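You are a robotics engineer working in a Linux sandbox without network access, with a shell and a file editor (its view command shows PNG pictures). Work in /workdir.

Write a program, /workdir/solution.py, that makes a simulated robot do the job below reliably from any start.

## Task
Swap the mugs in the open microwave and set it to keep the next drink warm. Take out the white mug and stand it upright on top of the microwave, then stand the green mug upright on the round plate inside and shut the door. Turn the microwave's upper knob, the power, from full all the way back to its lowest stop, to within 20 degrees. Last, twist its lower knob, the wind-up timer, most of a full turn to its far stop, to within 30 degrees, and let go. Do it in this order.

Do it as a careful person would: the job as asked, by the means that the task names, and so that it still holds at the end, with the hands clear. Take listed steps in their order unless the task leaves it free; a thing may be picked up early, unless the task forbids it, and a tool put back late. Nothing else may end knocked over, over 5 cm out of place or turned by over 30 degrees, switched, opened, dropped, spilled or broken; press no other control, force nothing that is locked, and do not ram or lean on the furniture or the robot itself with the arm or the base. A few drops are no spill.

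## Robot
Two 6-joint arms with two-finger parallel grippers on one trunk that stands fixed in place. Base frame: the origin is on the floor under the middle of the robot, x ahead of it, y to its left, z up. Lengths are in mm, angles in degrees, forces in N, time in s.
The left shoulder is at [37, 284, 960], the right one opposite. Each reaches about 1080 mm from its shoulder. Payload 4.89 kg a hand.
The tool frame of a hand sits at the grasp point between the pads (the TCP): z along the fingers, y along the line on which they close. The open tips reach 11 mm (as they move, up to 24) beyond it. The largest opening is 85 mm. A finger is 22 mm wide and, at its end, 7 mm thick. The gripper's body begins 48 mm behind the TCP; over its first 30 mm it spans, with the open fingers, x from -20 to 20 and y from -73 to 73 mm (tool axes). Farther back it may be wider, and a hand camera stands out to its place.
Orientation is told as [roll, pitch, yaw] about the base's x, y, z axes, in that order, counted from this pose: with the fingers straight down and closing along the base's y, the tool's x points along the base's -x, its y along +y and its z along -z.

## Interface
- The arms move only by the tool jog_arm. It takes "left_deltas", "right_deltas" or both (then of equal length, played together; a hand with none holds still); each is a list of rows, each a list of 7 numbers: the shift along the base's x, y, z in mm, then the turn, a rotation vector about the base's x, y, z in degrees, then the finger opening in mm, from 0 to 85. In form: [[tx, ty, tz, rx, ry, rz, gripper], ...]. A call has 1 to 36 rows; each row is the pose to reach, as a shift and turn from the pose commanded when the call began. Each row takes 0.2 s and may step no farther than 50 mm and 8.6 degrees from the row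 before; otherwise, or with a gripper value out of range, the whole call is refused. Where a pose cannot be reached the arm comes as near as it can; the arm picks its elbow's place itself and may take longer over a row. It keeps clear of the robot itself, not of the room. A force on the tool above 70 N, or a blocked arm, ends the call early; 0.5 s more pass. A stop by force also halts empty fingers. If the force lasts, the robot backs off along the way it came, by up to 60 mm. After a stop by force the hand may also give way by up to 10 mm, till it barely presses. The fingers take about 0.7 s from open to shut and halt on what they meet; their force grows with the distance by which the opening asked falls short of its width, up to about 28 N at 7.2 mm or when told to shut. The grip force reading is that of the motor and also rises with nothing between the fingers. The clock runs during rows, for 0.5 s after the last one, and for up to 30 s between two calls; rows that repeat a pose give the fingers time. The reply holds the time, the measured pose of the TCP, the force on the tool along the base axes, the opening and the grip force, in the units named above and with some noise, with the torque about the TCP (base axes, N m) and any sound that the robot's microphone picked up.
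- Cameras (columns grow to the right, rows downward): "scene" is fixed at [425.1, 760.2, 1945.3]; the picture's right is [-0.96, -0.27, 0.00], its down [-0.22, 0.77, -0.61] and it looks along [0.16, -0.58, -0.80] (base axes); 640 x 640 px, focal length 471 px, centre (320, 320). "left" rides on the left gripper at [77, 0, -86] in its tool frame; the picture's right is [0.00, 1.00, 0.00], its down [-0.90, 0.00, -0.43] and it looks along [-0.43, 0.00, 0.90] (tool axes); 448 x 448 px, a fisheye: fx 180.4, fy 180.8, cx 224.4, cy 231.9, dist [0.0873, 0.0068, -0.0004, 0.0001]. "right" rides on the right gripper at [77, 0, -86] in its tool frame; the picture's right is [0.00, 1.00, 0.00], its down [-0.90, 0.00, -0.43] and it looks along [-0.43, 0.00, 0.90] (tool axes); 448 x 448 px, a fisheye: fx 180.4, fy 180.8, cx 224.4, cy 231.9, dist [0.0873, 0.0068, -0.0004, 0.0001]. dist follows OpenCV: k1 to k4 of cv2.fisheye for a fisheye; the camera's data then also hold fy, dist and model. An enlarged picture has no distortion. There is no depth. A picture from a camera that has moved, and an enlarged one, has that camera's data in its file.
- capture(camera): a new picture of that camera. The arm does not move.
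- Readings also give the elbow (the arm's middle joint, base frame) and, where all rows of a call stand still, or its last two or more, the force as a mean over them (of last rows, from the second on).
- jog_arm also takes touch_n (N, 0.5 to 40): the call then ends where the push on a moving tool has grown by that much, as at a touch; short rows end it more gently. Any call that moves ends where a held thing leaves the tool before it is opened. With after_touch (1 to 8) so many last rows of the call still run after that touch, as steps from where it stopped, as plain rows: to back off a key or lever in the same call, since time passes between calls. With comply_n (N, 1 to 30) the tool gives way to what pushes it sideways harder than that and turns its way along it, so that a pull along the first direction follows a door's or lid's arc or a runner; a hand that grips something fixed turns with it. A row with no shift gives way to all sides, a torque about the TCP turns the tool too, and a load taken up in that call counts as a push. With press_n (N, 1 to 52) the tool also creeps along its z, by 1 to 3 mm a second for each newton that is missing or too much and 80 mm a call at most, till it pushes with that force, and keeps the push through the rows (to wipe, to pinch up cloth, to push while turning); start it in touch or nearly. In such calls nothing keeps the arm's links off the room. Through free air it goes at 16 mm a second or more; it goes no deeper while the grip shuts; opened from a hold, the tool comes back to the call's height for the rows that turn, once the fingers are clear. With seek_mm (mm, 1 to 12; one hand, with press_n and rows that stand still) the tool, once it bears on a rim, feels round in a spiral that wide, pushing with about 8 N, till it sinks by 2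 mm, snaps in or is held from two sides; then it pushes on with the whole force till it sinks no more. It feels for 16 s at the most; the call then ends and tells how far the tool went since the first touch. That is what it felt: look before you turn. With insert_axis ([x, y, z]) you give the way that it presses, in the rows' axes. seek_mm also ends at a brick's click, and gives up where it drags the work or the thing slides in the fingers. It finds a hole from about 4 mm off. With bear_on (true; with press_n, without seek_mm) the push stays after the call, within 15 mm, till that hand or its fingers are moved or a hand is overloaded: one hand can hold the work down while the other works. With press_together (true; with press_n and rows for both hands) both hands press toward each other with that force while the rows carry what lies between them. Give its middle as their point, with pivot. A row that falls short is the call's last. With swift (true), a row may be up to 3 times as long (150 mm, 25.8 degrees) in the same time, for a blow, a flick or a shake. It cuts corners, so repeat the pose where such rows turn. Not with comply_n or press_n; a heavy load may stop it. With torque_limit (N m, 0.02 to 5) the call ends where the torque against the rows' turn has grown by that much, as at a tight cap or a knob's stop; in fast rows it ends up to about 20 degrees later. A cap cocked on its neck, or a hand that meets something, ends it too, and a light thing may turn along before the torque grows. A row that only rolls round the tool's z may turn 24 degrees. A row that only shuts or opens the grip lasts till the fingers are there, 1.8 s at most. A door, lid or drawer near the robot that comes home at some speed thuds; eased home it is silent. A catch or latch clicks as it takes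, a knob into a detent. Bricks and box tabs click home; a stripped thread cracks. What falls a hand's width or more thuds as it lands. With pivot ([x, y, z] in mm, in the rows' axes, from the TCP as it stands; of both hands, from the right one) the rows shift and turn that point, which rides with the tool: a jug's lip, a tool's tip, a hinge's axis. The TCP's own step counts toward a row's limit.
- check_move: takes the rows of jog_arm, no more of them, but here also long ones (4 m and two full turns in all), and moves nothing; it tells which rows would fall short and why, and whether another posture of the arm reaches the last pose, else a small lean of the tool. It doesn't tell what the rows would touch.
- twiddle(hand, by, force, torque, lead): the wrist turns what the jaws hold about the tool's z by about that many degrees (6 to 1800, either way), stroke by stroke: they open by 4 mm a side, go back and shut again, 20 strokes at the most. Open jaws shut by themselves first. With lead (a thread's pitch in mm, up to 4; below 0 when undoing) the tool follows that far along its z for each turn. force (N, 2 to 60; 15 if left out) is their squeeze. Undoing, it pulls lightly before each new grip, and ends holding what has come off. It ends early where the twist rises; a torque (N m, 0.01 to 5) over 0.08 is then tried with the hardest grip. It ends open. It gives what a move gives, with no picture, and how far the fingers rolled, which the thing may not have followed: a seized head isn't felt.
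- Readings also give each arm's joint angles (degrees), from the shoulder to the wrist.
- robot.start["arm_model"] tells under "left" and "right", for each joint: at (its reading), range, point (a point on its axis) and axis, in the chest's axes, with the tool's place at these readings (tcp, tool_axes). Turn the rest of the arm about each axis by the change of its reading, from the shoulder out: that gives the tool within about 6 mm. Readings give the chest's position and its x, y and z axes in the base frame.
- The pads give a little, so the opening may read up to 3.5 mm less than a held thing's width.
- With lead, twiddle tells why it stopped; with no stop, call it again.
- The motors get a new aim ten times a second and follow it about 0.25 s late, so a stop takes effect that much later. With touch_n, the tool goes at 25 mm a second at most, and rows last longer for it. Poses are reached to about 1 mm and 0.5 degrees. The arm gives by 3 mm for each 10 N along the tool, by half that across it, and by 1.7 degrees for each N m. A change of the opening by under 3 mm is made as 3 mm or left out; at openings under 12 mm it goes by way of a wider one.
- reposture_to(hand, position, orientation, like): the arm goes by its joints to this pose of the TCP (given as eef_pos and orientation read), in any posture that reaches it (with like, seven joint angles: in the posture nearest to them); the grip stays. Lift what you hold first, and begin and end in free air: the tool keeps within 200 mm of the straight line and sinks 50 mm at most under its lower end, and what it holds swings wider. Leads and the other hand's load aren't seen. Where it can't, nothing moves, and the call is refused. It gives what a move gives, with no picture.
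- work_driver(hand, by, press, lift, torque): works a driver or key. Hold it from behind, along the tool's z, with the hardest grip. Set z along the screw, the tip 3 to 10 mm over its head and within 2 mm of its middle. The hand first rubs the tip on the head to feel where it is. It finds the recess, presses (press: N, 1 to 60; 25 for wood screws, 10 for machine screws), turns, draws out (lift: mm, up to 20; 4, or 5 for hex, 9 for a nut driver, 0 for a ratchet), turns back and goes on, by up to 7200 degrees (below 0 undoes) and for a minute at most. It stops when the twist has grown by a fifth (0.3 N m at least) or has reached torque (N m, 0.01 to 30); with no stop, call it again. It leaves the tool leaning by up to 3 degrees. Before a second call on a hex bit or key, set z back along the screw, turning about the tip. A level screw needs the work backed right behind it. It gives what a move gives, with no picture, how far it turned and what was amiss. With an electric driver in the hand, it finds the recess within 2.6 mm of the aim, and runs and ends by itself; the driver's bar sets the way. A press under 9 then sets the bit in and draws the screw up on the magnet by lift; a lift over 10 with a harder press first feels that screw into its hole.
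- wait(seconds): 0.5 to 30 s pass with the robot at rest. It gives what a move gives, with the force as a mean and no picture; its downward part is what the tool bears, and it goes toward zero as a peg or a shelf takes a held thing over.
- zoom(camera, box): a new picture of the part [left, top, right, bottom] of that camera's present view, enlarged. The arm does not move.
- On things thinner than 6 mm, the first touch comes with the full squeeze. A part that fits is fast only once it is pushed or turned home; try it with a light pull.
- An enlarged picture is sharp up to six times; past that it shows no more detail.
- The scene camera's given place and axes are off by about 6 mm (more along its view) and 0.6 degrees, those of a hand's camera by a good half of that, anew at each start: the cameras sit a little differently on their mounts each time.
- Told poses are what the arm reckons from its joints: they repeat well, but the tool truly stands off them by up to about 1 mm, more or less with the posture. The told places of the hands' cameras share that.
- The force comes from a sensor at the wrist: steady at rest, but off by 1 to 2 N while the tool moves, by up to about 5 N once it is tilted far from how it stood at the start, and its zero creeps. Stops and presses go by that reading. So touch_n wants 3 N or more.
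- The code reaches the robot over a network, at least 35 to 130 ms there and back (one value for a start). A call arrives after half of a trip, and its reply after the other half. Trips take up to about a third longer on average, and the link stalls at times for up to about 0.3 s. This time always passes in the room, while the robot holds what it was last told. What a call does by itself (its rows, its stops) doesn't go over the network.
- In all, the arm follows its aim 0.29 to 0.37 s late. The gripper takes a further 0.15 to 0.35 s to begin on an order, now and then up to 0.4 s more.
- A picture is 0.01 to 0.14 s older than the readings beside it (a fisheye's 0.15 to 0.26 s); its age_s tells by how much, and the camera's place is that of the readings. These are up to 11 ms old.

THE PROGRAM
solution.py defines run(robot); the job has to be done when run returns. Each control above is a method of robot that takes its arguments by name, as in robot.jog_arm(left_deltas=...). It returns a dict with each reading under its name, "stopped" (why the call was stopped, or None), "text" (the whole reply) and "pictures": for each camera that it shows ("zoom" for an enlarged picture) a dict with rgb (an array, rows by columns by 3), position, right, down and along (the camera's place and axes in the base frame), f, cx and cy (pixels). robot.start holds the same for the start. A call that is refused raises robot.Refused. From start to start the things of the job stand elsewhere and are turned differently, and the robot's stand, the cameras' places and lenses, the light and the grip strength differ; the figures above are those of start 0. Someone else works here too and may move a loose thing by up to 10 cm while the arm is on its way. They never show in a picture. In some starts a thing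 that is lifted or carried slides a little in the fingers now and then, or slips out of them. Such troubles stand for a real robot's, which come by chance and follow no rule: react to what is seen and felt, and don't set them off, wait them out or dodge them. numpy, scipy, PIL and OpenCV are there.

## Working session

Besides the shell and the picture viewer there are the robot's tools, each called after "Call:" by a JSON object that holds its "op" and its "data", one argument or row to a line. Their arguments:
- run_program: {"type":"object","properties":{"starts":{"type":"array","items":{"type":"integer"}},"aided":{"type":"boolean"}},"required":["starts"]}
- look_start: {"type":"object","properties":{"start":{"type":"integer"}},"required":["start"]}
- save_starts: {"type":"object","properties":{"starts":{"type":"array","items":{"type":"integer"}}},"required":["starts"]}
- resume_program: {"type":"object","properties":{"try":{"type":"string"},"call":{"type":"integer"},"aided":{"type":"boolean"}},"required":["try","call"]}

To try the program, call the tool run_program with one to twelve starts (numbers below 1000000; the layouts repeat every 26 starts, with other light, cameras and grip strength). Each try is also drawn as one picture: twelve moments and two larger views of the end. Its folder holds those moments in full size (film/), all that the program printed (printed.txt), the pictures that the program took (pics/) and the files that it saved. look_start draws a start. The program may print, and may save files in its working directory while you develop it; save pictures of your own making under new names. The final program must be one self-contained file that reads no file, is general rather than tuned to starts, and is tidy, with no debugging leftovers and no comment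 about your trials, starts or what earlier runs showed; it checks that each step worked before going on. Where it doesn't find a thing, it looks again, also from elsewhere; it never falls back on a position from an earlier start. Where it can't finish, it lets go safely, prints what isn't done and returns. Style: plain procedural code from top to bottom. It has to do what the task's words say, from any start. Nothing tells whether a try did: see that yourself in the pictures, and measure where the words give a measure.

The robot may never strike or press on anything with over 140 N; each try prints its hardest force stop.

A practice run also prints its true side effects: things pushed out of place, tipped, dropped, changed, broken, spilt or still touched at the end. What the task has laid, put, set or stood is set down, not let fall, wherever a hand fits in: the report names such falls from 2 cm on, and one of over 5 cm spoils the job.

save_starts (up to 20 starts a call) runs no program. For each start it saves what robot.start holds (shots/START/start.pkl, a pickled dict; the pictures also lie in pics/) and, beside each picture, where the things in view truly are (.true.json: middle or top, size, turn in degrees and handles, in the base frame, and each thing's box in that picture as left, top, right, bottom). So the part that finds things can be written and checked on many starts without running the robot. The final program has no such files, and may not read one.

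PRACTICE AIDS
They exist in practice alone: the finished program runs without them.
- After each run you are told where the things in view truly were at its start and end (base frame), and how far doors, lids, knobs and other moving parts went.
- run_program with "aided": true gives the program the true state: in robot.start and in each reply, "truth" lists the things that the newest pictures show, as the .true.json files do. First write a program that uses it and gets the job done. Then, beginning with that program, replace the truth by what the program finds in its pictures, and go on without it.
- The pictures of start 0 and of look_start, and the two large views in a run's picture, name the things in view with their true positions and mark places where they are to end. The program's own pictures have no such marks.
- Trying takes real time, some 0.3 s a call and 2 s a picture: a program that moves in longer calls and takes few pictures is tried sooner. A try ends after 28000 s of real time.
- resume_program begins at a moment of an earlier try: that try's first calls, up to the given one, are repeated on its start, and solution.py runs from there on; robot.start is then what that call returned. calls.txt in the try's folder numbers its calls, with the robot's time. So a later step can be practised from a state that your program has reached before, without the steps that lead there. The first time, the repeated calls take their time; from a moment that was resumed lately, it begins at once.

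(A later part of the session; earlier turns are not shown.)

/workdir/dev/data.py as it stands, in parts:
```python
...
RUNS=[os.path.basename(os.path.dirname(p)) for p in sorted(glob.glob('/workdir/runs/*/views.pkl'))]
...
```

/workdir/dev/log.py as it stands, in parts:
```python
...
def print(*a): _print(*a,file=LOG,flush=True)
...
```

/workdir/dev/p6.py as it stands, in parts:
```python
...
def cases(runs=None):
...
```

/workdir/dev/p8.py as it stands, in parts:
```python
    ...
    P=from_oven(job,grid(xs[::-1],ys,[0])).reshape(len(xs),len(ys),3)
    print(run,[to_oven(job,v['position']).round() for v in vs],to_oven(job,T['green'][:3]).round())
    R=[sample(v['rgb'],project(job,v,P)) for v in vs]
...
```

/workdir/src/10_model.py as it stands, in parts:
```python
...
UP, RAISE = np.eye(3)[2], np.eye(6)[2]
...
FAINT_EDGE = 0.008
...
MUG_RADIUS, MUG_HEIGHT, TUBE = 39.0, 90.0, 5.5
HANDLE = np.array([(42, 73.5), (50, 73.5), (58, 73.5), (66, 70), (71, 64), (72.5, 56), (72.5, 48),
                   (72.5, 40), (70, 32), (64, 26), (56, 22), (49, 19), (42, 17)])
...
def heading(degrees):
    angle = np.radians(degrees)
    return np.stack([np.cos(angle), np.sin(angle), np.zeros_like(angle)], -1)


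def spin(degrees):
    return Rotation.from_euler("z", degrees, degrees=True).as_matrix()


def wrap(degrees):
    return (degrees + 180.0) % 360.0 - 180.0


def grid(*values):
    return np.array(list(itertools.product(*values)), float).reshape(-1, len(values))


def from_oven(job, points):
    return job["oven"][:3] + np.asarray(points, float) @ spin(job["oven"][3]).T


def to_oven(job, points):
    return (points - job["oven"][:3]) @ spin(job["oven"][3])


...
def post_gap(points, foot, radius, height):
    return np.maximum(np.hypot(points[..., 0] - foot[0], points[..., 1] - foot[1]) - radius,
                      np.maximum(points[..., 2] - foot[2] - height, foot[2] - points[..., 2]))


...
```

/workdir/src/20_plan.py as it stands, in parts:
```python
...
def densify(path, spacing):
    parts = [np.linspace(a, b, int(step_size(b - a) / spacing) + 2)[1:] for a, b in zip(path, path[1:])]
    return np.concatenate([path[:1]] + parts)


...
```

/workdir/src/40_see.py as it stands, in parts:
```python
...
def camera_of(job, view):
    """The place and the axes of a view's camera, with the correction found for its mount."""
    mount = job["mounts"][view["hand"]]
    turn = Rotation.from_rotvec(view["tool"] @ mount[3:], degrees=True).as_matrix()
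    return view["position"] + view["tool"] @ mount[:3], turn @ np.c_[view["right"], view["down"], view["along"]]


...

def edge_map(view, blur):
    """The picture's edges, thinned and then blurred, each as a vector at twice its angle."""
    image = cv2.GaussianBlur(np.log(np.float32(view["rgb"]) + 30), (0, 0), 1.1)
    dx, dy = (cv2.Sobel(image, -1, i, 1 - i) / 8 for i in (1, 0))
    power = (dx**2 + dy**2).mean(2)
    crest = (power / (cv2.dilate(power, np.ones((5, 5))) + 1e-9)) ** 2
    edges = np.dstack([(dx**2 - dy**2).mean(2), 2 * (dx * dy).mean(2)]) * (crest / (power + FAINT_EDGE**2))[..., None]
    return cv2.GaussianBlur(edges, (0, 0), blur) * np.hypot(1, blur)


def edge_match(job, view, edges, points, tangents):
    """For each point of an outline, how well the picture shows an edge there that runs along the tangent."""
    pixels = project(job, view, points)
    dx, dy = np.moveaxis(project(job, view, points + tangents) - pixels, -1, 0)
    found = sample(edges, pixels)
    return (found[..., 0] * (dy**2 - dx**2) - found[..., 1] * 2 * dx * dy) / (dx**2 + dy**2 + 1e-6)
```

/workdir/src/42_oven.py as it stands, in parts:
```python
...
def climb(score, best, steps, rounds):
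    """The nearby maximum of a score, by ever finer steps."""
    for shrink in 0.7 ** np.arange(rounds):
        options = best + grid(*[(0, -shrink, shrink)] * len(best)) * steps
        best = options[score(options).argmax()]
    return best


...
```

View /tmp/a.png

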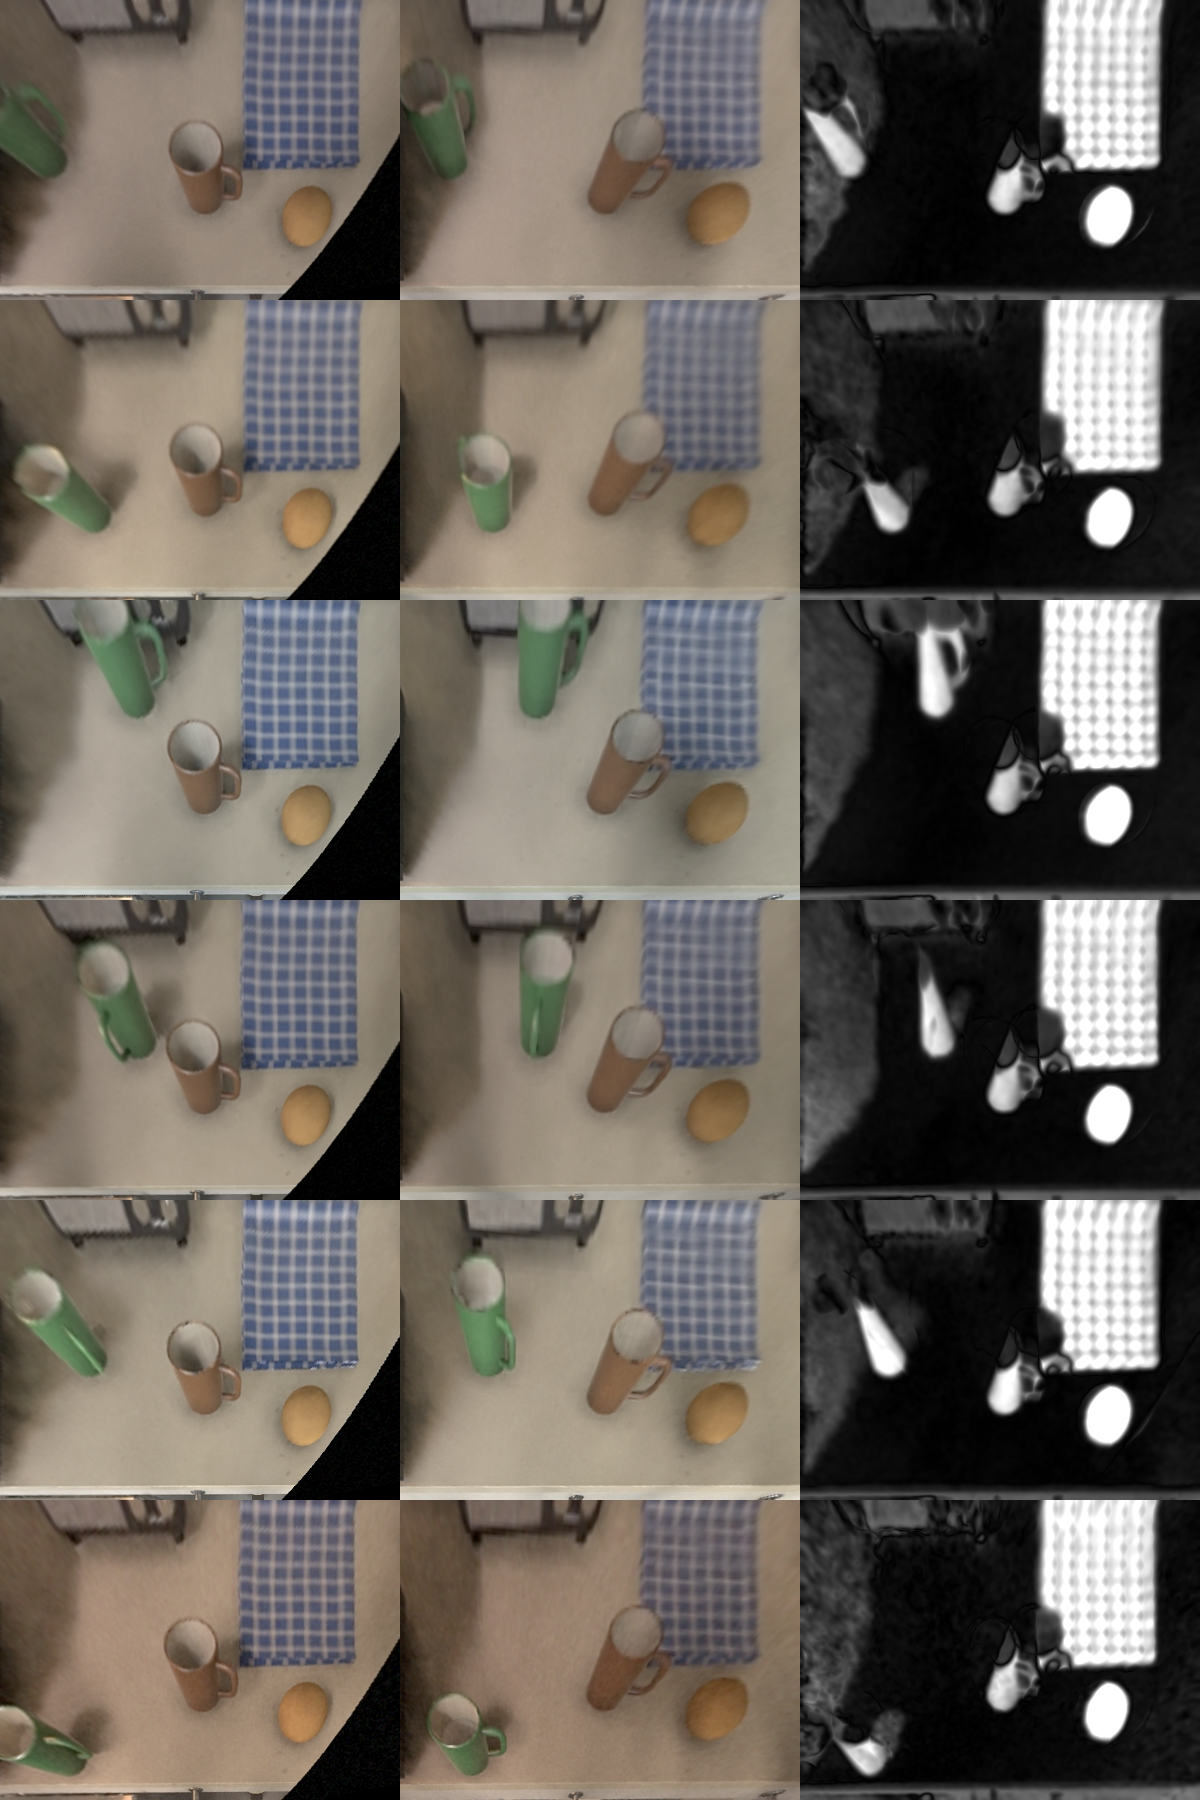

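```bash
cd /workdir && export OMP_NUM_THREADS=1 OPENBLAS_NUM_THREADS=1 && cat > src/44_mug.py <<'EOF'
# ---------------------------------------------------------------- seeing the mugs

def body_match(job, view, edges, feet):
    """How well the picture shows the sides, the foot and the rim of a mug standing at each of these places."""
    toward = camera_of(job, view)[0] - feet
    facing = np.degrees(np.arctan2(toward[:, 1:2], toward[:, :1]))
    graze = np.degrees(np.arccos(np.minimum(MUG_RADIUS / np.hypot(toward[:, :1], toward[:, 1:2]), 1)))
    sides = heading(facing + graze * np.repeat([-1, 1], 14)) * MUG_RADIUS + UP * np.tile(np.linspace(6, 84, 14), 2)[:, None]
    rings = np.repeat(RINGS if toward[0, 2] > MUG_HEIGHT + 15 else RINGS[:2], 6, axis=0)
    angles = facing + rings[:, 2] + np.resize(np.linspace(-65, 65, 6), len(rings))
    points = np.concatenate([sides, heading(angles) * rings[:, :1] + UP * rings[:, 1:2]], 1)
    tangents = np.concatenate([np.broadcast_to(UP, sides.shape), heading(angles + 90)], 1)
    return edge_match(job, view, edges, feet[:, None] + points, tangents).mean(1)


def handle_match(job, view, edges, foot, bearings):
    """For each bearing, how much of a handle's outline the picture shows; what is hidden counts for nothing."""
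    line = densify(HANDLE, 4)
    middle = foot + heading(bearings)[:, None] * line[:, :1] + UP * line[:, 1:]
    tangents = np.gradient(middle, axis=1)
    back = camera_of(job, view)[0] - middle
    back /= np.linalg.norm(back, axis=2, keepdims=True)
    across = np.cross(tangents, back)
    length = np.linalg.norm(across, axis=2)
    points = middle + np.multiply.outer([-TUBE + 1, TUBE - 1], across / length[..., None])
    rays = points[..., None, :] + back[:, :, None] * np.arange(0, 120, 8)[:, None]
    shown = post_gap(rays, foot, MUG_RADIUS, MUG_HEIGHT).min(-1) > 1.5
    return (shown * length * (edge_match(job, view, edges, points, tangents / 4) - HB)).sum((0, 2))


def find_mug(job, views, middle, span, bearing=None):
    """The mug that stands upright within span mm of a point on a surface, or None. Its bearing may be expected."""
    def edges_at(blur):
        return [edge_map(view, blur * view["f"] / np.linalg.norm(view["position"] - middle)) for view in views]

    def match(feet):
        seen = [body_match(job, view, edges, feet) for view, edges in zip(views, maps)]
        return np.mean(seen, axis=0) - 0.004 * (feet[:, 2] - middle[2]) ** 2

    maps = edges_at(2.0)
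    feet = middle + grid(*[np.arange(-span, span + 1, 3.0)] * 2, [0])
    foot = feet[match(feet).argmax()]
    for blur in (1.2, 0.6):
        maps = edges_at(blur)
        foot = climb(match, foot, np.array([1.5, 1.5, 1]) * blur, 8)
    job['dbg']=match(foot[None])[0]
    if match(foot[None])[0] < 0.0:
        return None
    bearings = np.arange(-180, 180, 1.5)
    shown = sum(handle_match(job, view, edges, foot, bearings) for view, edges in zip(views, edges_at(HBL)))
    if bearing is not None:
        shown -= 0.1 * np.minimum(np.abs(wrap(bearings - bearing)), 40)
    job['dbg2']=shown
    return np.r_[foot, bearings[np.convolve(np.tile(shown, 3), [1, 2, 3, 2, 1], "same")[240:480].argmax()]]
RINGS = np.array([(38.5, 3, 0), (38.5, 88.7, 0), (36, 90, 0), (35, 88.5, 180), (38, 89.5, 180)])
HB=0.15
HBL=1.0
EOF
cat > dev/p9.py <<'EOF'
exec(open('/workdir/dev/p6.py').read().split("if __name__")[0])
R=[]
for run,job,kind,name,vs,m in cases():
    t=time.time(); l=to_oven(job,m[:3]); z=[0,52,270][np.abs(l[2]-np.array([0,52,270])).argmin()]
    if kind=='find' and name=='white': mid,span=from_oven(job,[148,0,z]),100
    else: mid,span=from_oven(job,[l[0]+11,l[1]-7,z]),45
    f=find_mug(job,vs,mid,span); s=job['dbg']; sh=job['dbg2']; dt=time.time()-t
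    v=vs[-1]; d=m[:3]-v['position']; yaw=np.degrees(np.arctan2(d[1],d[0])); e=(f[:3]-m[:3])@spin(yaw)
    fs=0
    for k in (60,-60,180,0):
        g=find_mug(job,vs,mid+heading(yaw+k)*(70 if k%180 else 90),30)
        if g is not None and np.linalg.norm(g[:2]-m[:2])>15: fs=max(fs,job['dbg'])
    R.append((kind=='find',name=='white',*e,wrap(f[3]-m[3]),s,fs))
    if abs(e[1])>2.5 or abs(e[0])>4 or abs(e[2])>2.5 or abs(wrap(f[3]-m[3]))>4 or s<0.3 or fs>s-0.1: print(run,v['n'],kind,name,z,e.round(1),'hand %.0f (rel %.0f)'%(wrap(f[3]-m[3]),wrap(m[3]-yaw)),'s %.2f false %.2f'%(s,fs),'%.0f'%sh.max(),f'{dt:.1f}s')
R=np.array(R)
for a in (1,0):
  for b in (1,0):
    r=R[(R[:,0]==a)&(R[:,1]==b)][:,2:]; print(a,b,len(r),'mean',np.median(r,0),'sd',1.48*np.median(abs(r-np.median(r,0)),0),'min s',r[:,4].min().round(2),'max false',r[:,5].max().round(2))
EOF
python dev/p9.py
```

```text
013_start0 11 find white 52 [-0.  -0.7  0.3] hand 168 (rel 15) s 0.41 false 0.14 29 0.3s
013_start0 13 again white 52 [59.9 12.2  1.7] hand -64 (rel 23) s 0.41 false 0.39 25 0.1s
013_start0 18 again white 270 [11.5  2.5  1.8] hand -77 (rel 27) s 0.39 false 0.27 12 0.1s
016_start0 11 find white 52 [-0.5 -0.4  1. ] hand 168 (rel 15) s 0.41 false 0.14 26 0.2s
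016_start0 13 again white 52 [12.2 14.6 -0.4] hand -63 (rel 23) s 0.36 false 0.38 17 0.1s
016_start0 19 again white 270 [36.2  1.9 -1.1] hand 22 (rel 20) s 0.26 false 0.31 27 0.1s
016_start0 39 again green 0 [0.5 1.  0.9] hand 0 (rel -45) s 0.37 false 0.35 4 0.1s
016_start0 41 again green 0 [-4.9  1.7  0.6] hand -31 (rel -12) s 0.44 false 0.26 13 0.1s
016_start3 13 again white 52 [ 9.5 -1.2 -0.3] hand -14 (rel -100) s 0.40 false 0.40 57 0.1s
016_start3 19 again white 52 [ 8.2 -0.4 -0.9] hand -4 (rel -109) s 0.44 false 0.34 38 0.1s
016_start3 21 again white 52 [18.5  0.9 -0.7] hand 56 (rel -102) s 0.38 false 0.44 29 0.1s
016_start3 27 again white 270 [ 9.4 -0.7  0.8] hand -2 (rel -102) s 0.33 false 0.23 22 0.1s
016_start3 41 again green 0 [-1.4  1.6  2.4] hand -3 (rel 53) s 0.33 false 0.31 23 0.1s
016_start3 49 again green 0 [ 4.  -1.3 -0.6] hand -52 (rel 10) s 0.39 false 0.24 13 0.1s
016_start3 55 again green 52 [ 4.4 -2.2 -0.7] hand 40 (rel 14) s 0.63 false 0.46 26 0.1s
018_start1 11 find white 52 [-0.6 -0.6  0.5] hand -164 (rel -20) s 0.44 false 0.18 25 0.2s
018_start1 13 again white 52 [-1.5 -1.8  1. ] hand -167 (rel -13) s 0.50 false 0.27 37 0.1s
018_start1 19 again white 270 [ 2.8 -2.2 -1.5] hand 68 (rel -25) s 0.29 false 0.26 10 0.1s
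018_start1 47 again green 52 [ 7.4 -2.5 -1.6] hand 2 (rel -48) s 0.56 false 0.45 24 0.1s
018_start10 11 find white 52 [ 2.5 -0.2  0.8] hand -49 (rel 12) s 0.41 false 0.09 9 0.2s
018_start10 13 again white 52 [19.1  3.2  0.4] hand -68 (rel 24) s 0.47 false 0.36 30 0.1s
018_start10 21 find white 0 [-224.1  265.6    0.4] hand -64 (rel 83) s 0.10 false 0.10 0 0.2s
018_start11 11 find white 52 [-1.1  1.6  0.9] hand 158 (rel 18) s 0.41 false 0.13 34 0.2s
018_start11 13 again white 52 [-20.8 -19.    1.7] hand 130 (rel 44) s 0.40 false 0.50 52 0.1s
018_start11 19 again white 52 [ 8.7 -0.6 -2.6] hand -90 (rel 45) s 0.54 false 0.38 26 0.1s
018_start11 21 again white 52 [8.5 0.8 3.9] hand -74 (rel 32) s 0.59 false 0.47 29 0.1s
018_start11 27 again white 270 [ 4.2 -0.9 -2.1] hand 10 (rel 32) s 0.32 false 0.22 9 0.1s
018_start11 35 again green 0 [ 1.2 -3.4  2.3] hand 0 (rel -44) s 0.38 false 0.25 13 0.1s
018_start11 47 again green 0 [ 5.9 -4.7  1.1] hand 85 (rel -42) s 0.36 false 0.33 14 0.1s
018_start11 53 again green 52 [22.1  1.2 -1.6] hand -12 (rel -32) s 0.55 false 0.49 32 0.1s
018_start14 13 again white 52 [27.3  1.3 -3.1] hand -58 (rel -124) s 0.51 false 0.52 39 0.1s
018_start14 19 again white 52 [36.6  7.1 -0.8] hand -62 (rel -126) s 0.42 false 0.37 20 0.1s
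018_start14 21 again white 52 [47.5  7.9  0.2] hand -59 (rel -127) s 0.38 false 0.36 20 0.1s
018_start14 27 again white 270 [-0.4 -0.2  2.7] hand -4 (rel -139) s 0.41 false 0.43 66 0.1s
018_start14 33 find green 0 [-0.2 -0.4  0.5] hand -0 (rel -164) s 0.30 false 0.10 27 0.2s
018_start14 41 again green 0 [-1.8  2.5  1.2] hand 1 (rel 143) s 0.30 false 0.15 28 0.1s
018_start14 47 again green 0 [-0.4  3.2  0.9] hand 2 (rel 144) s 0.34 false 0.12 32 0.1s
018_start14 49 again green 0 [24.8  2.4  0. ] hand 166 (rel -99) s 0.37 false 0.46 24 0.1s
018_start14 55 again green 52 [26.6 17.1  1.1] hand 60 (rel -99) s 0.42 false 0.47 30 0.1s
018_start2 13 again white 52 [ 59.4 -46.4  -0.1] hand -28 (rel 179) s 0.40 false 0.47 24 0.1s
018_start2 19 again white 52 [35.8  3.   0.5] hand 130 (rel 177) s 0.48 false 0.43 43 0.1s
018_start2 21 again white 52 [40.   3.4  1.6] hand 130 (rel 177) s 0.44 false 0.41 47 0.1s
018_start2 47 again green 0 [1.7 0.1 0.3] hand -2 (rel -136) s 0.29 false 0.13 23 0.1s
018_start2 49 again green 0 [ 4.4  1.7 -0.6] hand -6 (rel -39) s 0.44 false 0.29 16 0.1s
018_start2 55 again green 52 [ 4.2  0.4 -1. ] hand 94 (rel -36) s 0.59 false 0.46 26 0.1s
018_start4 13 again white 52 [ 4.8  0.9 -0.6] hand -0 (rel 170) s 0.51 false 0.47 51 0.1s
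018_start4 19 again white 270 [ 41.2 -11.7   0.8] hand -8 (rel 167) s 0.49 false 0.38 28 0.1s
018_start4 25 find green 0 [ 6.7  0.4 -1. ] hand 0 (rel -120) s 0.22 false 0.08 37 0.2s
018_start4 27 again green 0 [-18.1   4.1   0.6] hand 8 (rel -92) s 0.39 false 0.24 46 0.1s
018_start4 33 again green 52 [ 3.2 -2.2 -0.4] hand 1 (rel -95) s 0.46 false 0.43 59 0.1s
018_start5 13 again white 52 [11.  -0.2 -1. ] hand 12 (rel -125) s 0.45 false 0.28 55 0.1s
018_start5 19 again white 52 [ 2.6 -1.2 -1.4] hand 16 (rel -123) s 0.38 false 0.37 44 0.1s
018_start5 21 again white 52 [42.6  8.   1. ] hand 119 (rel -160) s 0.38 false 0.41 26 0.1s
018_start5 35 again green 0 [12.7  0.3 -1.9] hand 2 (rel -73) s 0.30 false 0.29 26 0.1s
018_start5 41 again green 52 [47.3  7.   0.2] hand 12 (rel -65) s 0.49 false 0.49 30 0.1s
018_start7 13 again white 52 [ 0.7 -2.1  1.1] hand -142 (rel -30) s 0.52 false 0.48 37 0.1s
018_start7 19 again white 270 [-3.3  4.6  1.1] hand 80 (rel -34) s 0.31 false 0.35 24 0.1s
018_start7 27 again green 0 [ 4.6 -0.8  1.9] hand -0 (rel 169) s 0.51 false 0.45 21 0.1s
018_start7 33 again green 52 [33.4  5.7  0.9] hand 140 (rel 167) s 0.49 false 0.54 46 0.1s
019_start0 11 find white 52 [ 0.  -0.7  0.7] hand 168 (rel 15) s 0.41 false 0.14 34 0.2s
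019_start0 13 again white 52 [60.6 12.7  1.8] hand -74 (rel 23) s 0.40 false 0.38 28 0.1s
019_start0 19 again white 270 [0.2 0.2 2.4] hand 82 (rel 24) s 0.31 false 0.27 15 0.1s
019_start0 47 again green 52 [ 1.3 -1.2 -1.2] hand 3 (rel -102) s 0.43 false 0.37 45 0.1s
019_start11 11 find white 52 [-2.1  1.5  1.3] hand 157 (rel 19) s 0.41 false 0.11 33 0.2s
019_start11 13 again white 52 [-27.6 -17.4   2.6] hand 130 (rel 44) s 0.41 false 0.50 45 0.1s
019_start11 19 again white 52 [ 7.9 -1.3 -1.5] hand -90 (rel 45) s 0.52 false 0.39 23 0.1s
019_start11 21 again white 52 [ 8.6 -0.9 -1.8] hand -90 (rel 44) s 0.53 false 0.39 34 0.1s
019_start11 27 again white 270 [-0.7 -0.5  2.5] hand -3 (rel 48) s 0.29 false 0.17 20 0.1s
019_start11 35 again green 0 [-1.1 -4.1  1.2] hand 82 (rel -42) s 0.35 false 0.28 8 0.1s
019_start11 43 again green 0 [-3.5 -2.3  1.8] hand 2 (rel -76) s 0.43 false 0.33 50 0.1s
019_start11 49 again green 52 [17.6  0.8 -2.1] hand 34 (rel -76) s 0.50 false 0.39 25 0.1s
020_start0 11 find white 52 [ 1.4 -0.9  0.3] hand 170 (rel 15) s 0.42 false 0.15 29 0.3s
020_start0 13 again white 52 [60.5 12.5  1.7] hand -64 (rel 23) s 0.43 false 0.41 24 0.1s
020_start0 19 again white 270 [33.4  0.4  1.3] hand 16 (rel 25) s 0.24 false 0.24 19 0.1s
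020_start0 41 again green 0 [-3.5  1.7  1.2] hand -34 (rel -8) s 0.45 false 0.27 16 0.1s
020_start0 47 again green 52 [ 5.5 -0.3 -1.8] hand 48 (rel -4) s 0.72 false 0.53 30 0.1s
021_start27 11 find white 52 [-0.9 -0.2  1.2] hand -164 (rel -20) s 0.48 false 0.20 25 0.3s
021_start27 13 again white 52 [-0.9 -0.2  1.4] hand -162 (rel -21) s 0.51 false 0.34 32 0.1s
021_start27 18 find white 52 [ 0.1 -0.2  1.3] hand -5 (rel -32) s 0.47 false 0.18 8 0.2s
021_start27 20 again white 52 [-0.5  0.8  1.3] hand -144 (rel -35) s 0.54 false 0.29 26 0.1s
021_start27 26 again white 52 [11.   0.7 -1.4] hand -1 (rel -46) s 0.63 false 0.43 26 0.1s
021_start27 28 again white 52 [53.6  9.7 -0. ] hand 16 (rel -65) s 0.41 false 0.38 25 0.1s
021_start27 56 again green 0 [ 4.  -0.5 -1.4] hand 18 (rel -98) s 0.41 false 0.34 16 0.1s
021_start27 62 again green 52 [ 5.6 -1.7 -2.1] hand -16 (rel -110) s 0.43 false 0.36 52 0.1s
021_start31 13 again white 52 [ 0.5 -1.3  0.8] hand 32 (rel -125) s 0.36 false 0.30 49 0.1s
021_start31 19 again white 52 [12.7  1.   3.9] hand 75 (rel -124) s 0.46 false 0.37 21 0.1s
021_start31 21 again white 52 [ 4.4 -0.8 -1.4] hand 0 (rel -99) s 0.44 false 0.48 47 0.1s
021_start31 27 again white 270 [ 5.8 -0.1 -0.8] hand -8 (rel -98) s 0.36 false 0.27 52 0.1s
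021_start31 33 find green 0 [ 1.4 -2.6 -0.6] hand 1 (rel -81) s 0.33 false 0.16 86 0.2s
021_start31 43 again green 0 [-2.2 -2.3  0.7] hand 4 (rel -94) s 0.36 false 0.31 55 0.1s
021_start31 49 again green 52 [-5.1 17.5 -0.1] hand 55 (rel -98) s 0.45 false 0.39 19 0.1s
021_start36 11 find white 52 [5.7 0.4 0.1] hand 176 (rel 12) s 0.41 false 0.09 10 0.3s
021_start36 13 again white 52 [ 7.1  1.7 -0.5] hand -68 (rel 25) s 0.51 false 0.40 38 0.1s
021_start36 19 again white 52 [ 7.8  2.9 -0.8] hand 156 (rel 40) s 0.49 false 0.43 27 0.1s
021_start36 21 again white 52 [4.8 0.2 0.2] hand 1 (rel 56) s 0.52 false 0.46 48 0.1s
021_start36 27 again white 52 [-11.1  17.9  -0.2] hand -124 (rel 74) s 0.36 false 0.34 43 0.1s
021_start36 29 again white 52 [15.9  4.   0.6] hand 6 (rel 90) s 0.50 false 0.54 36 0.1s
021_start36 35 again white 270 [36.3  6.9  1.4] hand 12 (rel 90) s 0.43 false 0.39 35 0.1s
021_start36 41 find green 0 [-3.1 -1.  -0.2] hand -115 (rel 12) s 0.40 false 0.10 11 0.2s
021_start36 55 again green 0 [-2.4  0.2  0.5] hand -165 (rel 57) s 0.45 false 0.13 21 0.1s
021_start36 57 again green 0 [4.5 1.1 1.3] hand -3 (rel 93) s 0.32 false 0.26 59 0.1s
021_start36 63 again green 52 [ -6.5 -52.5   2.6] hand -67 (rel 93) s 0.42 false 0.56 22 0.1s
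021_start37 11 find white 52 [1.2 0.5 0.1] hand 157 (rel 18) s 0.42 false 0.12 37 0.2s
021_start37 13 again white 52 [-17.8 -16.9   0.1] hand 130 (rel 44) s 0.45 false 0.56 54 0.1s
021_start37 19 again white 52 [65.5  4.4 -0. ] hand -102 (rel 51) s 0.39 false 0.34 41 0.1s
021_start37 21 again white 52 [ 2.8  0.7 -0.2] hand 1 (rel 88) s 0.43 false 0.36 41 0.1s
021_start37 27 again white 270 [34.7  7.6 -2.1] hand 22 (rel 93) s 0.33 false 0.25 33 0.1s
021_start37 43 again green 0 [ 5.4 -0.  -0.4] hand 2 (rel -98) s 0.31 false 0.41 40 0.1s
021_start37 49 again green 52 [24.1  0.2 -2.9] hand 3 (rel -99) s 0.40 false 0.45 37 0.1s
1 1 20 mean [-0.   -0.22  0.61  1.    0.41  0.13] sd [  1.12   0.84   0.4  163.54   0.03   0.04] min s 0.1 max false 0.2
1 0 18 mean [-0.13 -0.1   0.32  0.    0.33  0.11] sd [1.37 0.56 1.11 1.11 0.03 0.03] min s 0.22 max false 0.17
0 1 58 mean [ 8.56  0.7   0.19 -1.    0.42  0.38] sd [13.35  2.83  1.64 88.06  0.09  0.08] min s 0.24 max false 0.56
0 0 58 mean [ 1.7  -0.31  0.53  0.5   0.38  0.27] sd [4.   1.91 1.25 3.33 0.07 0.15] min s 0.29 max false 0.56
```

```bash
cd /workdir && export OMP_NUM_THREADS=1 OPENBLAS_NUM_THREADS=1 && python - <<'EOF'
s=open('src/40_see.py').read()
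a=s.index('def edge_map'); b=s.index('def edge_match')
s=s[:a]+'''def edge_map(view, blur):
    """The picture's sharp edges, thinned and then blurred, each as a vector at twice its angle."""
    image = cv2.GaussianBlur(np.log(np.float32(view["rgb"]) + 30), (0, 0), EB)
    dx, dy = (cv2.Sobel(image, -1, i, 1 - i) / 8 for i in (1, 0))
    power = (dx**2 + dy**2).mean(2) + 1e-9
    crest = (power / cv2.dilate(power, np.ones((5, 5)))) ** 2 * np.clip(2 - CR * cv2.GaussianBlur(power, (0, 0), CB) / power, 0, 1)
    edges = np.dstack([(dx**2 - dy**2).mean(2), 2 * (dx * dy).mean(2)]) * (crest / (power + FAINT_EDGE**2))[..., None]
    edges = cv2.GaussianBlur(edges, (0, 0), blur) * np.hypot(1, blur)
    return edges / np.maximum(np.linalg.norm(edges, axis=2, keepdims=True) / CAP, 1)
EB,CR,CB,CAP=1.1,2.2,3.0,0.8


'''+s[b:]
open('src/40_see.py','w').write(s)
s=open('src/44_mug.py').read()
s=s.replace('''    return (shown * length * (edge_match(job, view, edges, points, tangents / 4) - HB)).sum((0, 2))''','''    match = edge_match(job, view, edges, points, tangents / 4)
    return (shown * length * (HM * match.min(0) + (1 - HM) * match - HB)).sum((0, 2))''').replace('HB=0.15','HB=0.1\nHM=0.5')
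open('src/44_mug.py','w').write(s)
EOF
cat > dev/p9.py <<'EOF'
exec(open('/workdir/dev/p6.py').read().split("if __name__")[0])
C=[c for c in cases([r for r in RUNS if r[:3] not in ('013','019','020')]) if not (c[0]=='018_start10' and c[4][-1]['n']>19)]
def test(verbose):
  R=[]
  for run,job,kind,name,vs,m in C:
    t=time.time(); l=to_oven(job,m[:3]); z=[0,52,270][np.abs(l[2]-np.array([0,52,270])).argmin()]
    if kind=='find' and name=='white': mid,span=from_oven(job,[148,0,z]),100
    else: mid,span=from_oven(job,[l[0]+11,l[1]-7,z]),45
    f=find_mug(job,vs,mid,span); s=job['dbg']; sh=job['dbg2']; dt=time.time()-t
    v=vs[-1]; d=m[:3]-v['position']; yaw=np.degrees(np.arctan2(d[1],d[0])); e=(f[:3]-m[:3])@spin(yaw)
    fs=0
    for k in (60,-60):
        g=find_mug(job,vs,mid+heading(yaw+k)*70,30)
        if g is not None and np.linalg.norm(g[:2]-m[:2])>15: fs=max(fs,job['dbg'])
    hid=abs(wrap(m[3]-yaw))<40 and abs(wrap(f[3]-yaw))<50
    R.append((kind=='find',name=='white',*e,0 if hid else wrap(f[3]-m[3]),s,fs))
    if verbose and (abs(e[1])>2.5 or abs(e[0])>5 or abs(e[2])>2.5 or abs(R[-1][5])>4 or s<0.2 or fs>s-0.08): print(run,v['n'],kind,name,z,e.round(1),'hand %.0f (rel %.0f)'%(wrap(f[3]-m[3]),wrap(m[3]-yaw)),'s %.2f false %.2f'%(s,fs),'%.0f'%sh.max())
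  R=np.array(R)
  for a in (1,0):
   for b in (1,0):
    r=R[(R[:,0]==a)&(R[:,1]==b)][:,2:]; print('  ',a,b,len(r),'med',np.median(r,0),'sd',1.48*np.median(abs(r-np.median(r,0)),0)[:4],'min s',r[:,4].min().round(2),'max false',r[:,5].max().round(2),'bad pos',(np.hypot(r[:,0]/2,r[:,1])>4).sum(),'bad handle',(abs(r[:,3])>8).sum())
for arg in sys.argv[1:]:
    print(arg); G=dict(globals()); exec(arg.rstrip('v')); test(arg.endswith('v')); globals().update(G)
EOF
python dev/p9.py 'pass;v'
```

```text
pass;v
016_start0 13 again white 52 [4.2 0.1 0.5] hand 27 (rel 23) s 0.27 false 0.28 11
016_start0 19 again white 270 [-0.7 -0.2  0.3] hand 91 (rel 20) s 0.22 false 0.18 4
016_start0 33 again green 0 [1.  1.1 1.5] hand 39 (rel -44) s 0.27 false 0.10 0
016_start3 13 again white 52 [ 1.5 -2.8 -0.3] hand -6 (rel -100) s 0.33 false 0.17 19
016_start3 19 again white 52 [ 4.  -1.4  0.1] hand -12 (rel -109) s 0.27 false 0.21 54
016_start3 21 again white 52 [ 2.  -2.2 -1.1] hand -26 (rel -102) s 0.27 false 0.26 10
016_start3 27 again white 270 [-0.5 -2.6 -1.1] hand 140 (rel -102) s 0.26 false 0.19 2
016_start3 41 again green 0 [-1.8  1.6  2.4] hand -2 (rel 53) s 0.28 false 0.25 9
018_start1 19 again white 270 [ 2.  -1.9 -1.2] hand 68 (rel -25) s 0.22 false 0.19 5
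018_start1 41 again green 0 [-11.3   0.6  -1.4] hand 89 (rel -45) s 0.27 false 0.14 8
018_start1 47 again green 52 [ 0.3 -2.8  1.8] hand 2 (rel -48) s 0.32 false 0.23 8
018_start11 13 again white 52 [-3.6 -0.9  1.3] hand -0 (rel 44) s 0.30 false 0.24 9
018_start11 19 again white 52 [-0.3  1.1  0.1] hand -90 (rel 45) s 0.26 false 0.23 5
018_start11 35 again green 0 [-3.2 -4.4  1.5] hand 3 (rel -44) s 0.30 false 0.17 4
018_start11 47 again green 0 [-1.9 -3.6  1.5] hand 80 (rel -42) s 0.29 false 0.32 1
018_start11 53 again green 52 [ 0.6 -2.6  2.7] hand -44 (rel -32) s 0.41 false 0.38 6
018_start14 13 again white 52 [ 6.3 -0.1 -0.3] hand 2 (rel -124) s 0.35 false 0.28 12
018_start14 19 again white 52 [ 5.6 -0.1 -1.3] hand 2 (rel -126) s 0.30 false 0.27 5
018_start14 21 again white 52 [6.9 0.  3.2] hand 32 (rel -127) s 0.27 false 0.23 14
018_start14 27 again white 270 [-0.4 -0.2  2.7] hand -2 (rel -139) s 0.34 false 0.39 20
018_start14 33 find green 0 [-0.  -0.4  0.5] hand 160 (rel -164) s 0.22 false 0.06 7
018_start14 47 again green 0 [-0.4  3.1  0.8] hand 0 (rel 144) s 0.25 false 0.10 14
018_start14 49 again green 0 [ 2.3 -2.1 -0.9] hand 6 (rel -99) s 0.34 false 0.39 11
018_start14 55 again green 52 [ 3.2 -1.1 -0.9] hand 3 (rel -99) s 0.37 false 0.37 23
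018_start2 13 again white 52 [ 57.1 -49.8  -0. ] hand -152 (rel 179) s 0.29 false 0.29 12
018_start2 21 again white 52 [ 0.5  1.4 -0.1] hand -1 (rel 177) s 0.33 false 0.29 21
018_start2 47 again green 0 [ 0.5 -0.1  0.6] hand 130 (rel -136) s 0.23 false 0.10 8
018_start2 55 again green 52 [ 3.2  0.4 -0.6] hand 95 (rel -36) s 0.44 false 0.30 12
018_start4 19 again white 270 [ 0.2 -0.9 -0.3] hand -116 (rel 167) s 0.36 false 0.20 12
018_start4 25 find green 0 [ 6.6  0.4 -0.9] hand 0 (rel -120) s 0.18 false 0.06 1
018_start4 27 again green 0 [-1.6 -1.6  1.7] hand 5 (rel -92) s 0.31 false 0.21 22
018_start5 13 again white 52 [ 1.4 -1.4  2.3] hand 9 (rel -125) s 0.31 false 0.23 23
018_start5 19 again white 52 [ 0.  -1.8 -0.3] hand -10 (rel -123) s 0.27 false 0.35 33
018_start5 21 again white 52 [-16.1  -3.9  -1.5] hand 116 (rel -160) s 0.31 false 0.20 13
018_start5 27 again white 270 [ 1.  -0.6 -0.8] hand 126 (rel -170) s 0.36 false 0.21 7
018_start5 35 again green 0 [-4.  -3.3  1.3] hand 7 (rel -73) s 0.23 false 0.13 27
018_start7 27 again green 0 [ 1.7 -0.3  2.2] hand 148 (rel 169) s 0.27 false 0.14 5
018_start7 33 again green 52 [ 0.7 -0.5  2.6] hand 2 (rel 167) s 0.42 false 0.32 18
021_start27 26 again white 52 [ 2.4 -0.8 -1. ] hand 2 (rel -46) s 0.28 false 0.21 8
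021_start27 48 again green 0 [-0.4 -0.6 -1.1] hand -169 (rel -148) s 0.26 false 0.14 5
021_start27 54 again green 0 [-1.3 -0.3  1.3] hand -170 (rel -147) s 0.28 false 0.08 4
021_start27 56 again green 0 [ 3.1 -0.6 -1.3] hand 140 (rel -98) s 0.30 false 0.24 5
021_start27 62 again green 52 [ 1.6 -0.8 -1.2] hand -20 (rel -110) s 0.35 false 0.22 28
021_start31 13 again white 52 [ 1.  -1.1  1. ] hand 9 (rel -125) s 0.31 false 0.25 16
021_start31 19 again white 52 [ 0.8 -1.9  0.9] hand -9 (rel -124) s 0.29 false 0.18 29
021_start31 21 again white 52 [ 1.4 -1.2  1.8] hand 56 (rel -99) s 0.30 false 0.42 5
021_start31 27 again white 270 [-0.2 -1.5  1.2] hand 5 (rel -98) s 0.27 false 0.27 15
021_start31 33 find green 0 [ 0.4 -2.7  2. ] hand 1 (rel -81) s 0.27 false 0.05 28
021_start31 43 again green 0 [-1.9 -2.2  1. ] hand 6 (rel -94) s 0.30 false 0.21 22
021_start31 49 again green 52 [-0.4 -1.4  1.2] hand 6 (rel -98) s 0.33 false 0.19 22
021_start36 13 again white 52 [ 1.8  1.  -0.7] hand 41 (rel 25) s 0.30 false 0.23 15
021_start36 21 again white 52 [-1.9  1.   1.7] hand -2 (rel 56) s 0.25 false 0.20 19
021_start36 29 again white 52 [-7.7  3.1  0.2] hand -46 (rel 90) s 0.29 false 0.21 6
021_start36 35 again white 270 [27.3  8.2 -2.8] hand -142 (rel 90) s 0.20 false 0.20 7
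021_start36 57 again green 0 [-0.1  0.5  0. ] hand -4 (rel 93) s 0.24 false 0.16 17
021_start36 63 again green 52 [ 1.   1.9 -0.2] hand -4 (rel 93) s 0.35 false 0.39 23
021_start37 13 again white 52 [-1.2  0.9  1.6] hand -0 (rel 44) s 0.27 false 0.21 9
021_start37 21 again white 52 [ 1.9  0.6 -1.5] hand -4 (rel 88) s 0.32 false 0.34 6
021_start37 41 again green 0 [ 0.8 -0.6 -1.5] hand 50 (rel -48) s 0.28 false 0.08 0
021_start37 43 again green 0 [ 3.5 -0.4 -1.8] hand 3 (rel -98) s 0.25 false 0.38 11
021_start37 49 again green 52 [ 0.3 -1.5 -1.4] hand 22 (rel -99) s 0.36 false 0.40 22
   1 1 15 med [ 0.26 -0.22  0.85  0.    0.35  0.09] sd [1.39 0.66 0.37 0.  ] min s 0.3 max false 0.14 bad pos 0 bad handle 0
   1 0 14 med [ 0.06 -0.44  0.52  0.5   0.27  0.07] sd [1.31 1.   2.15 0.74] min s 0.18 max false 0.09 bad pos 0 bad handle 1
   0 1 48 med [ 0.28 -0.25  0.38  0.    0.3   0.23] sd [2.18 1.71 1.76 3.7 ] min s 0.2 max false 0.42 bad pos 4 bad handle 18
   0 0 44 med [ 0.36 -0.64  0.7   0.75  0.3   0.17] sd [2.62 1.59 1.36 3.7 ] min s 0.23 max false 0.4 bad pos 2 bad handle 13
```

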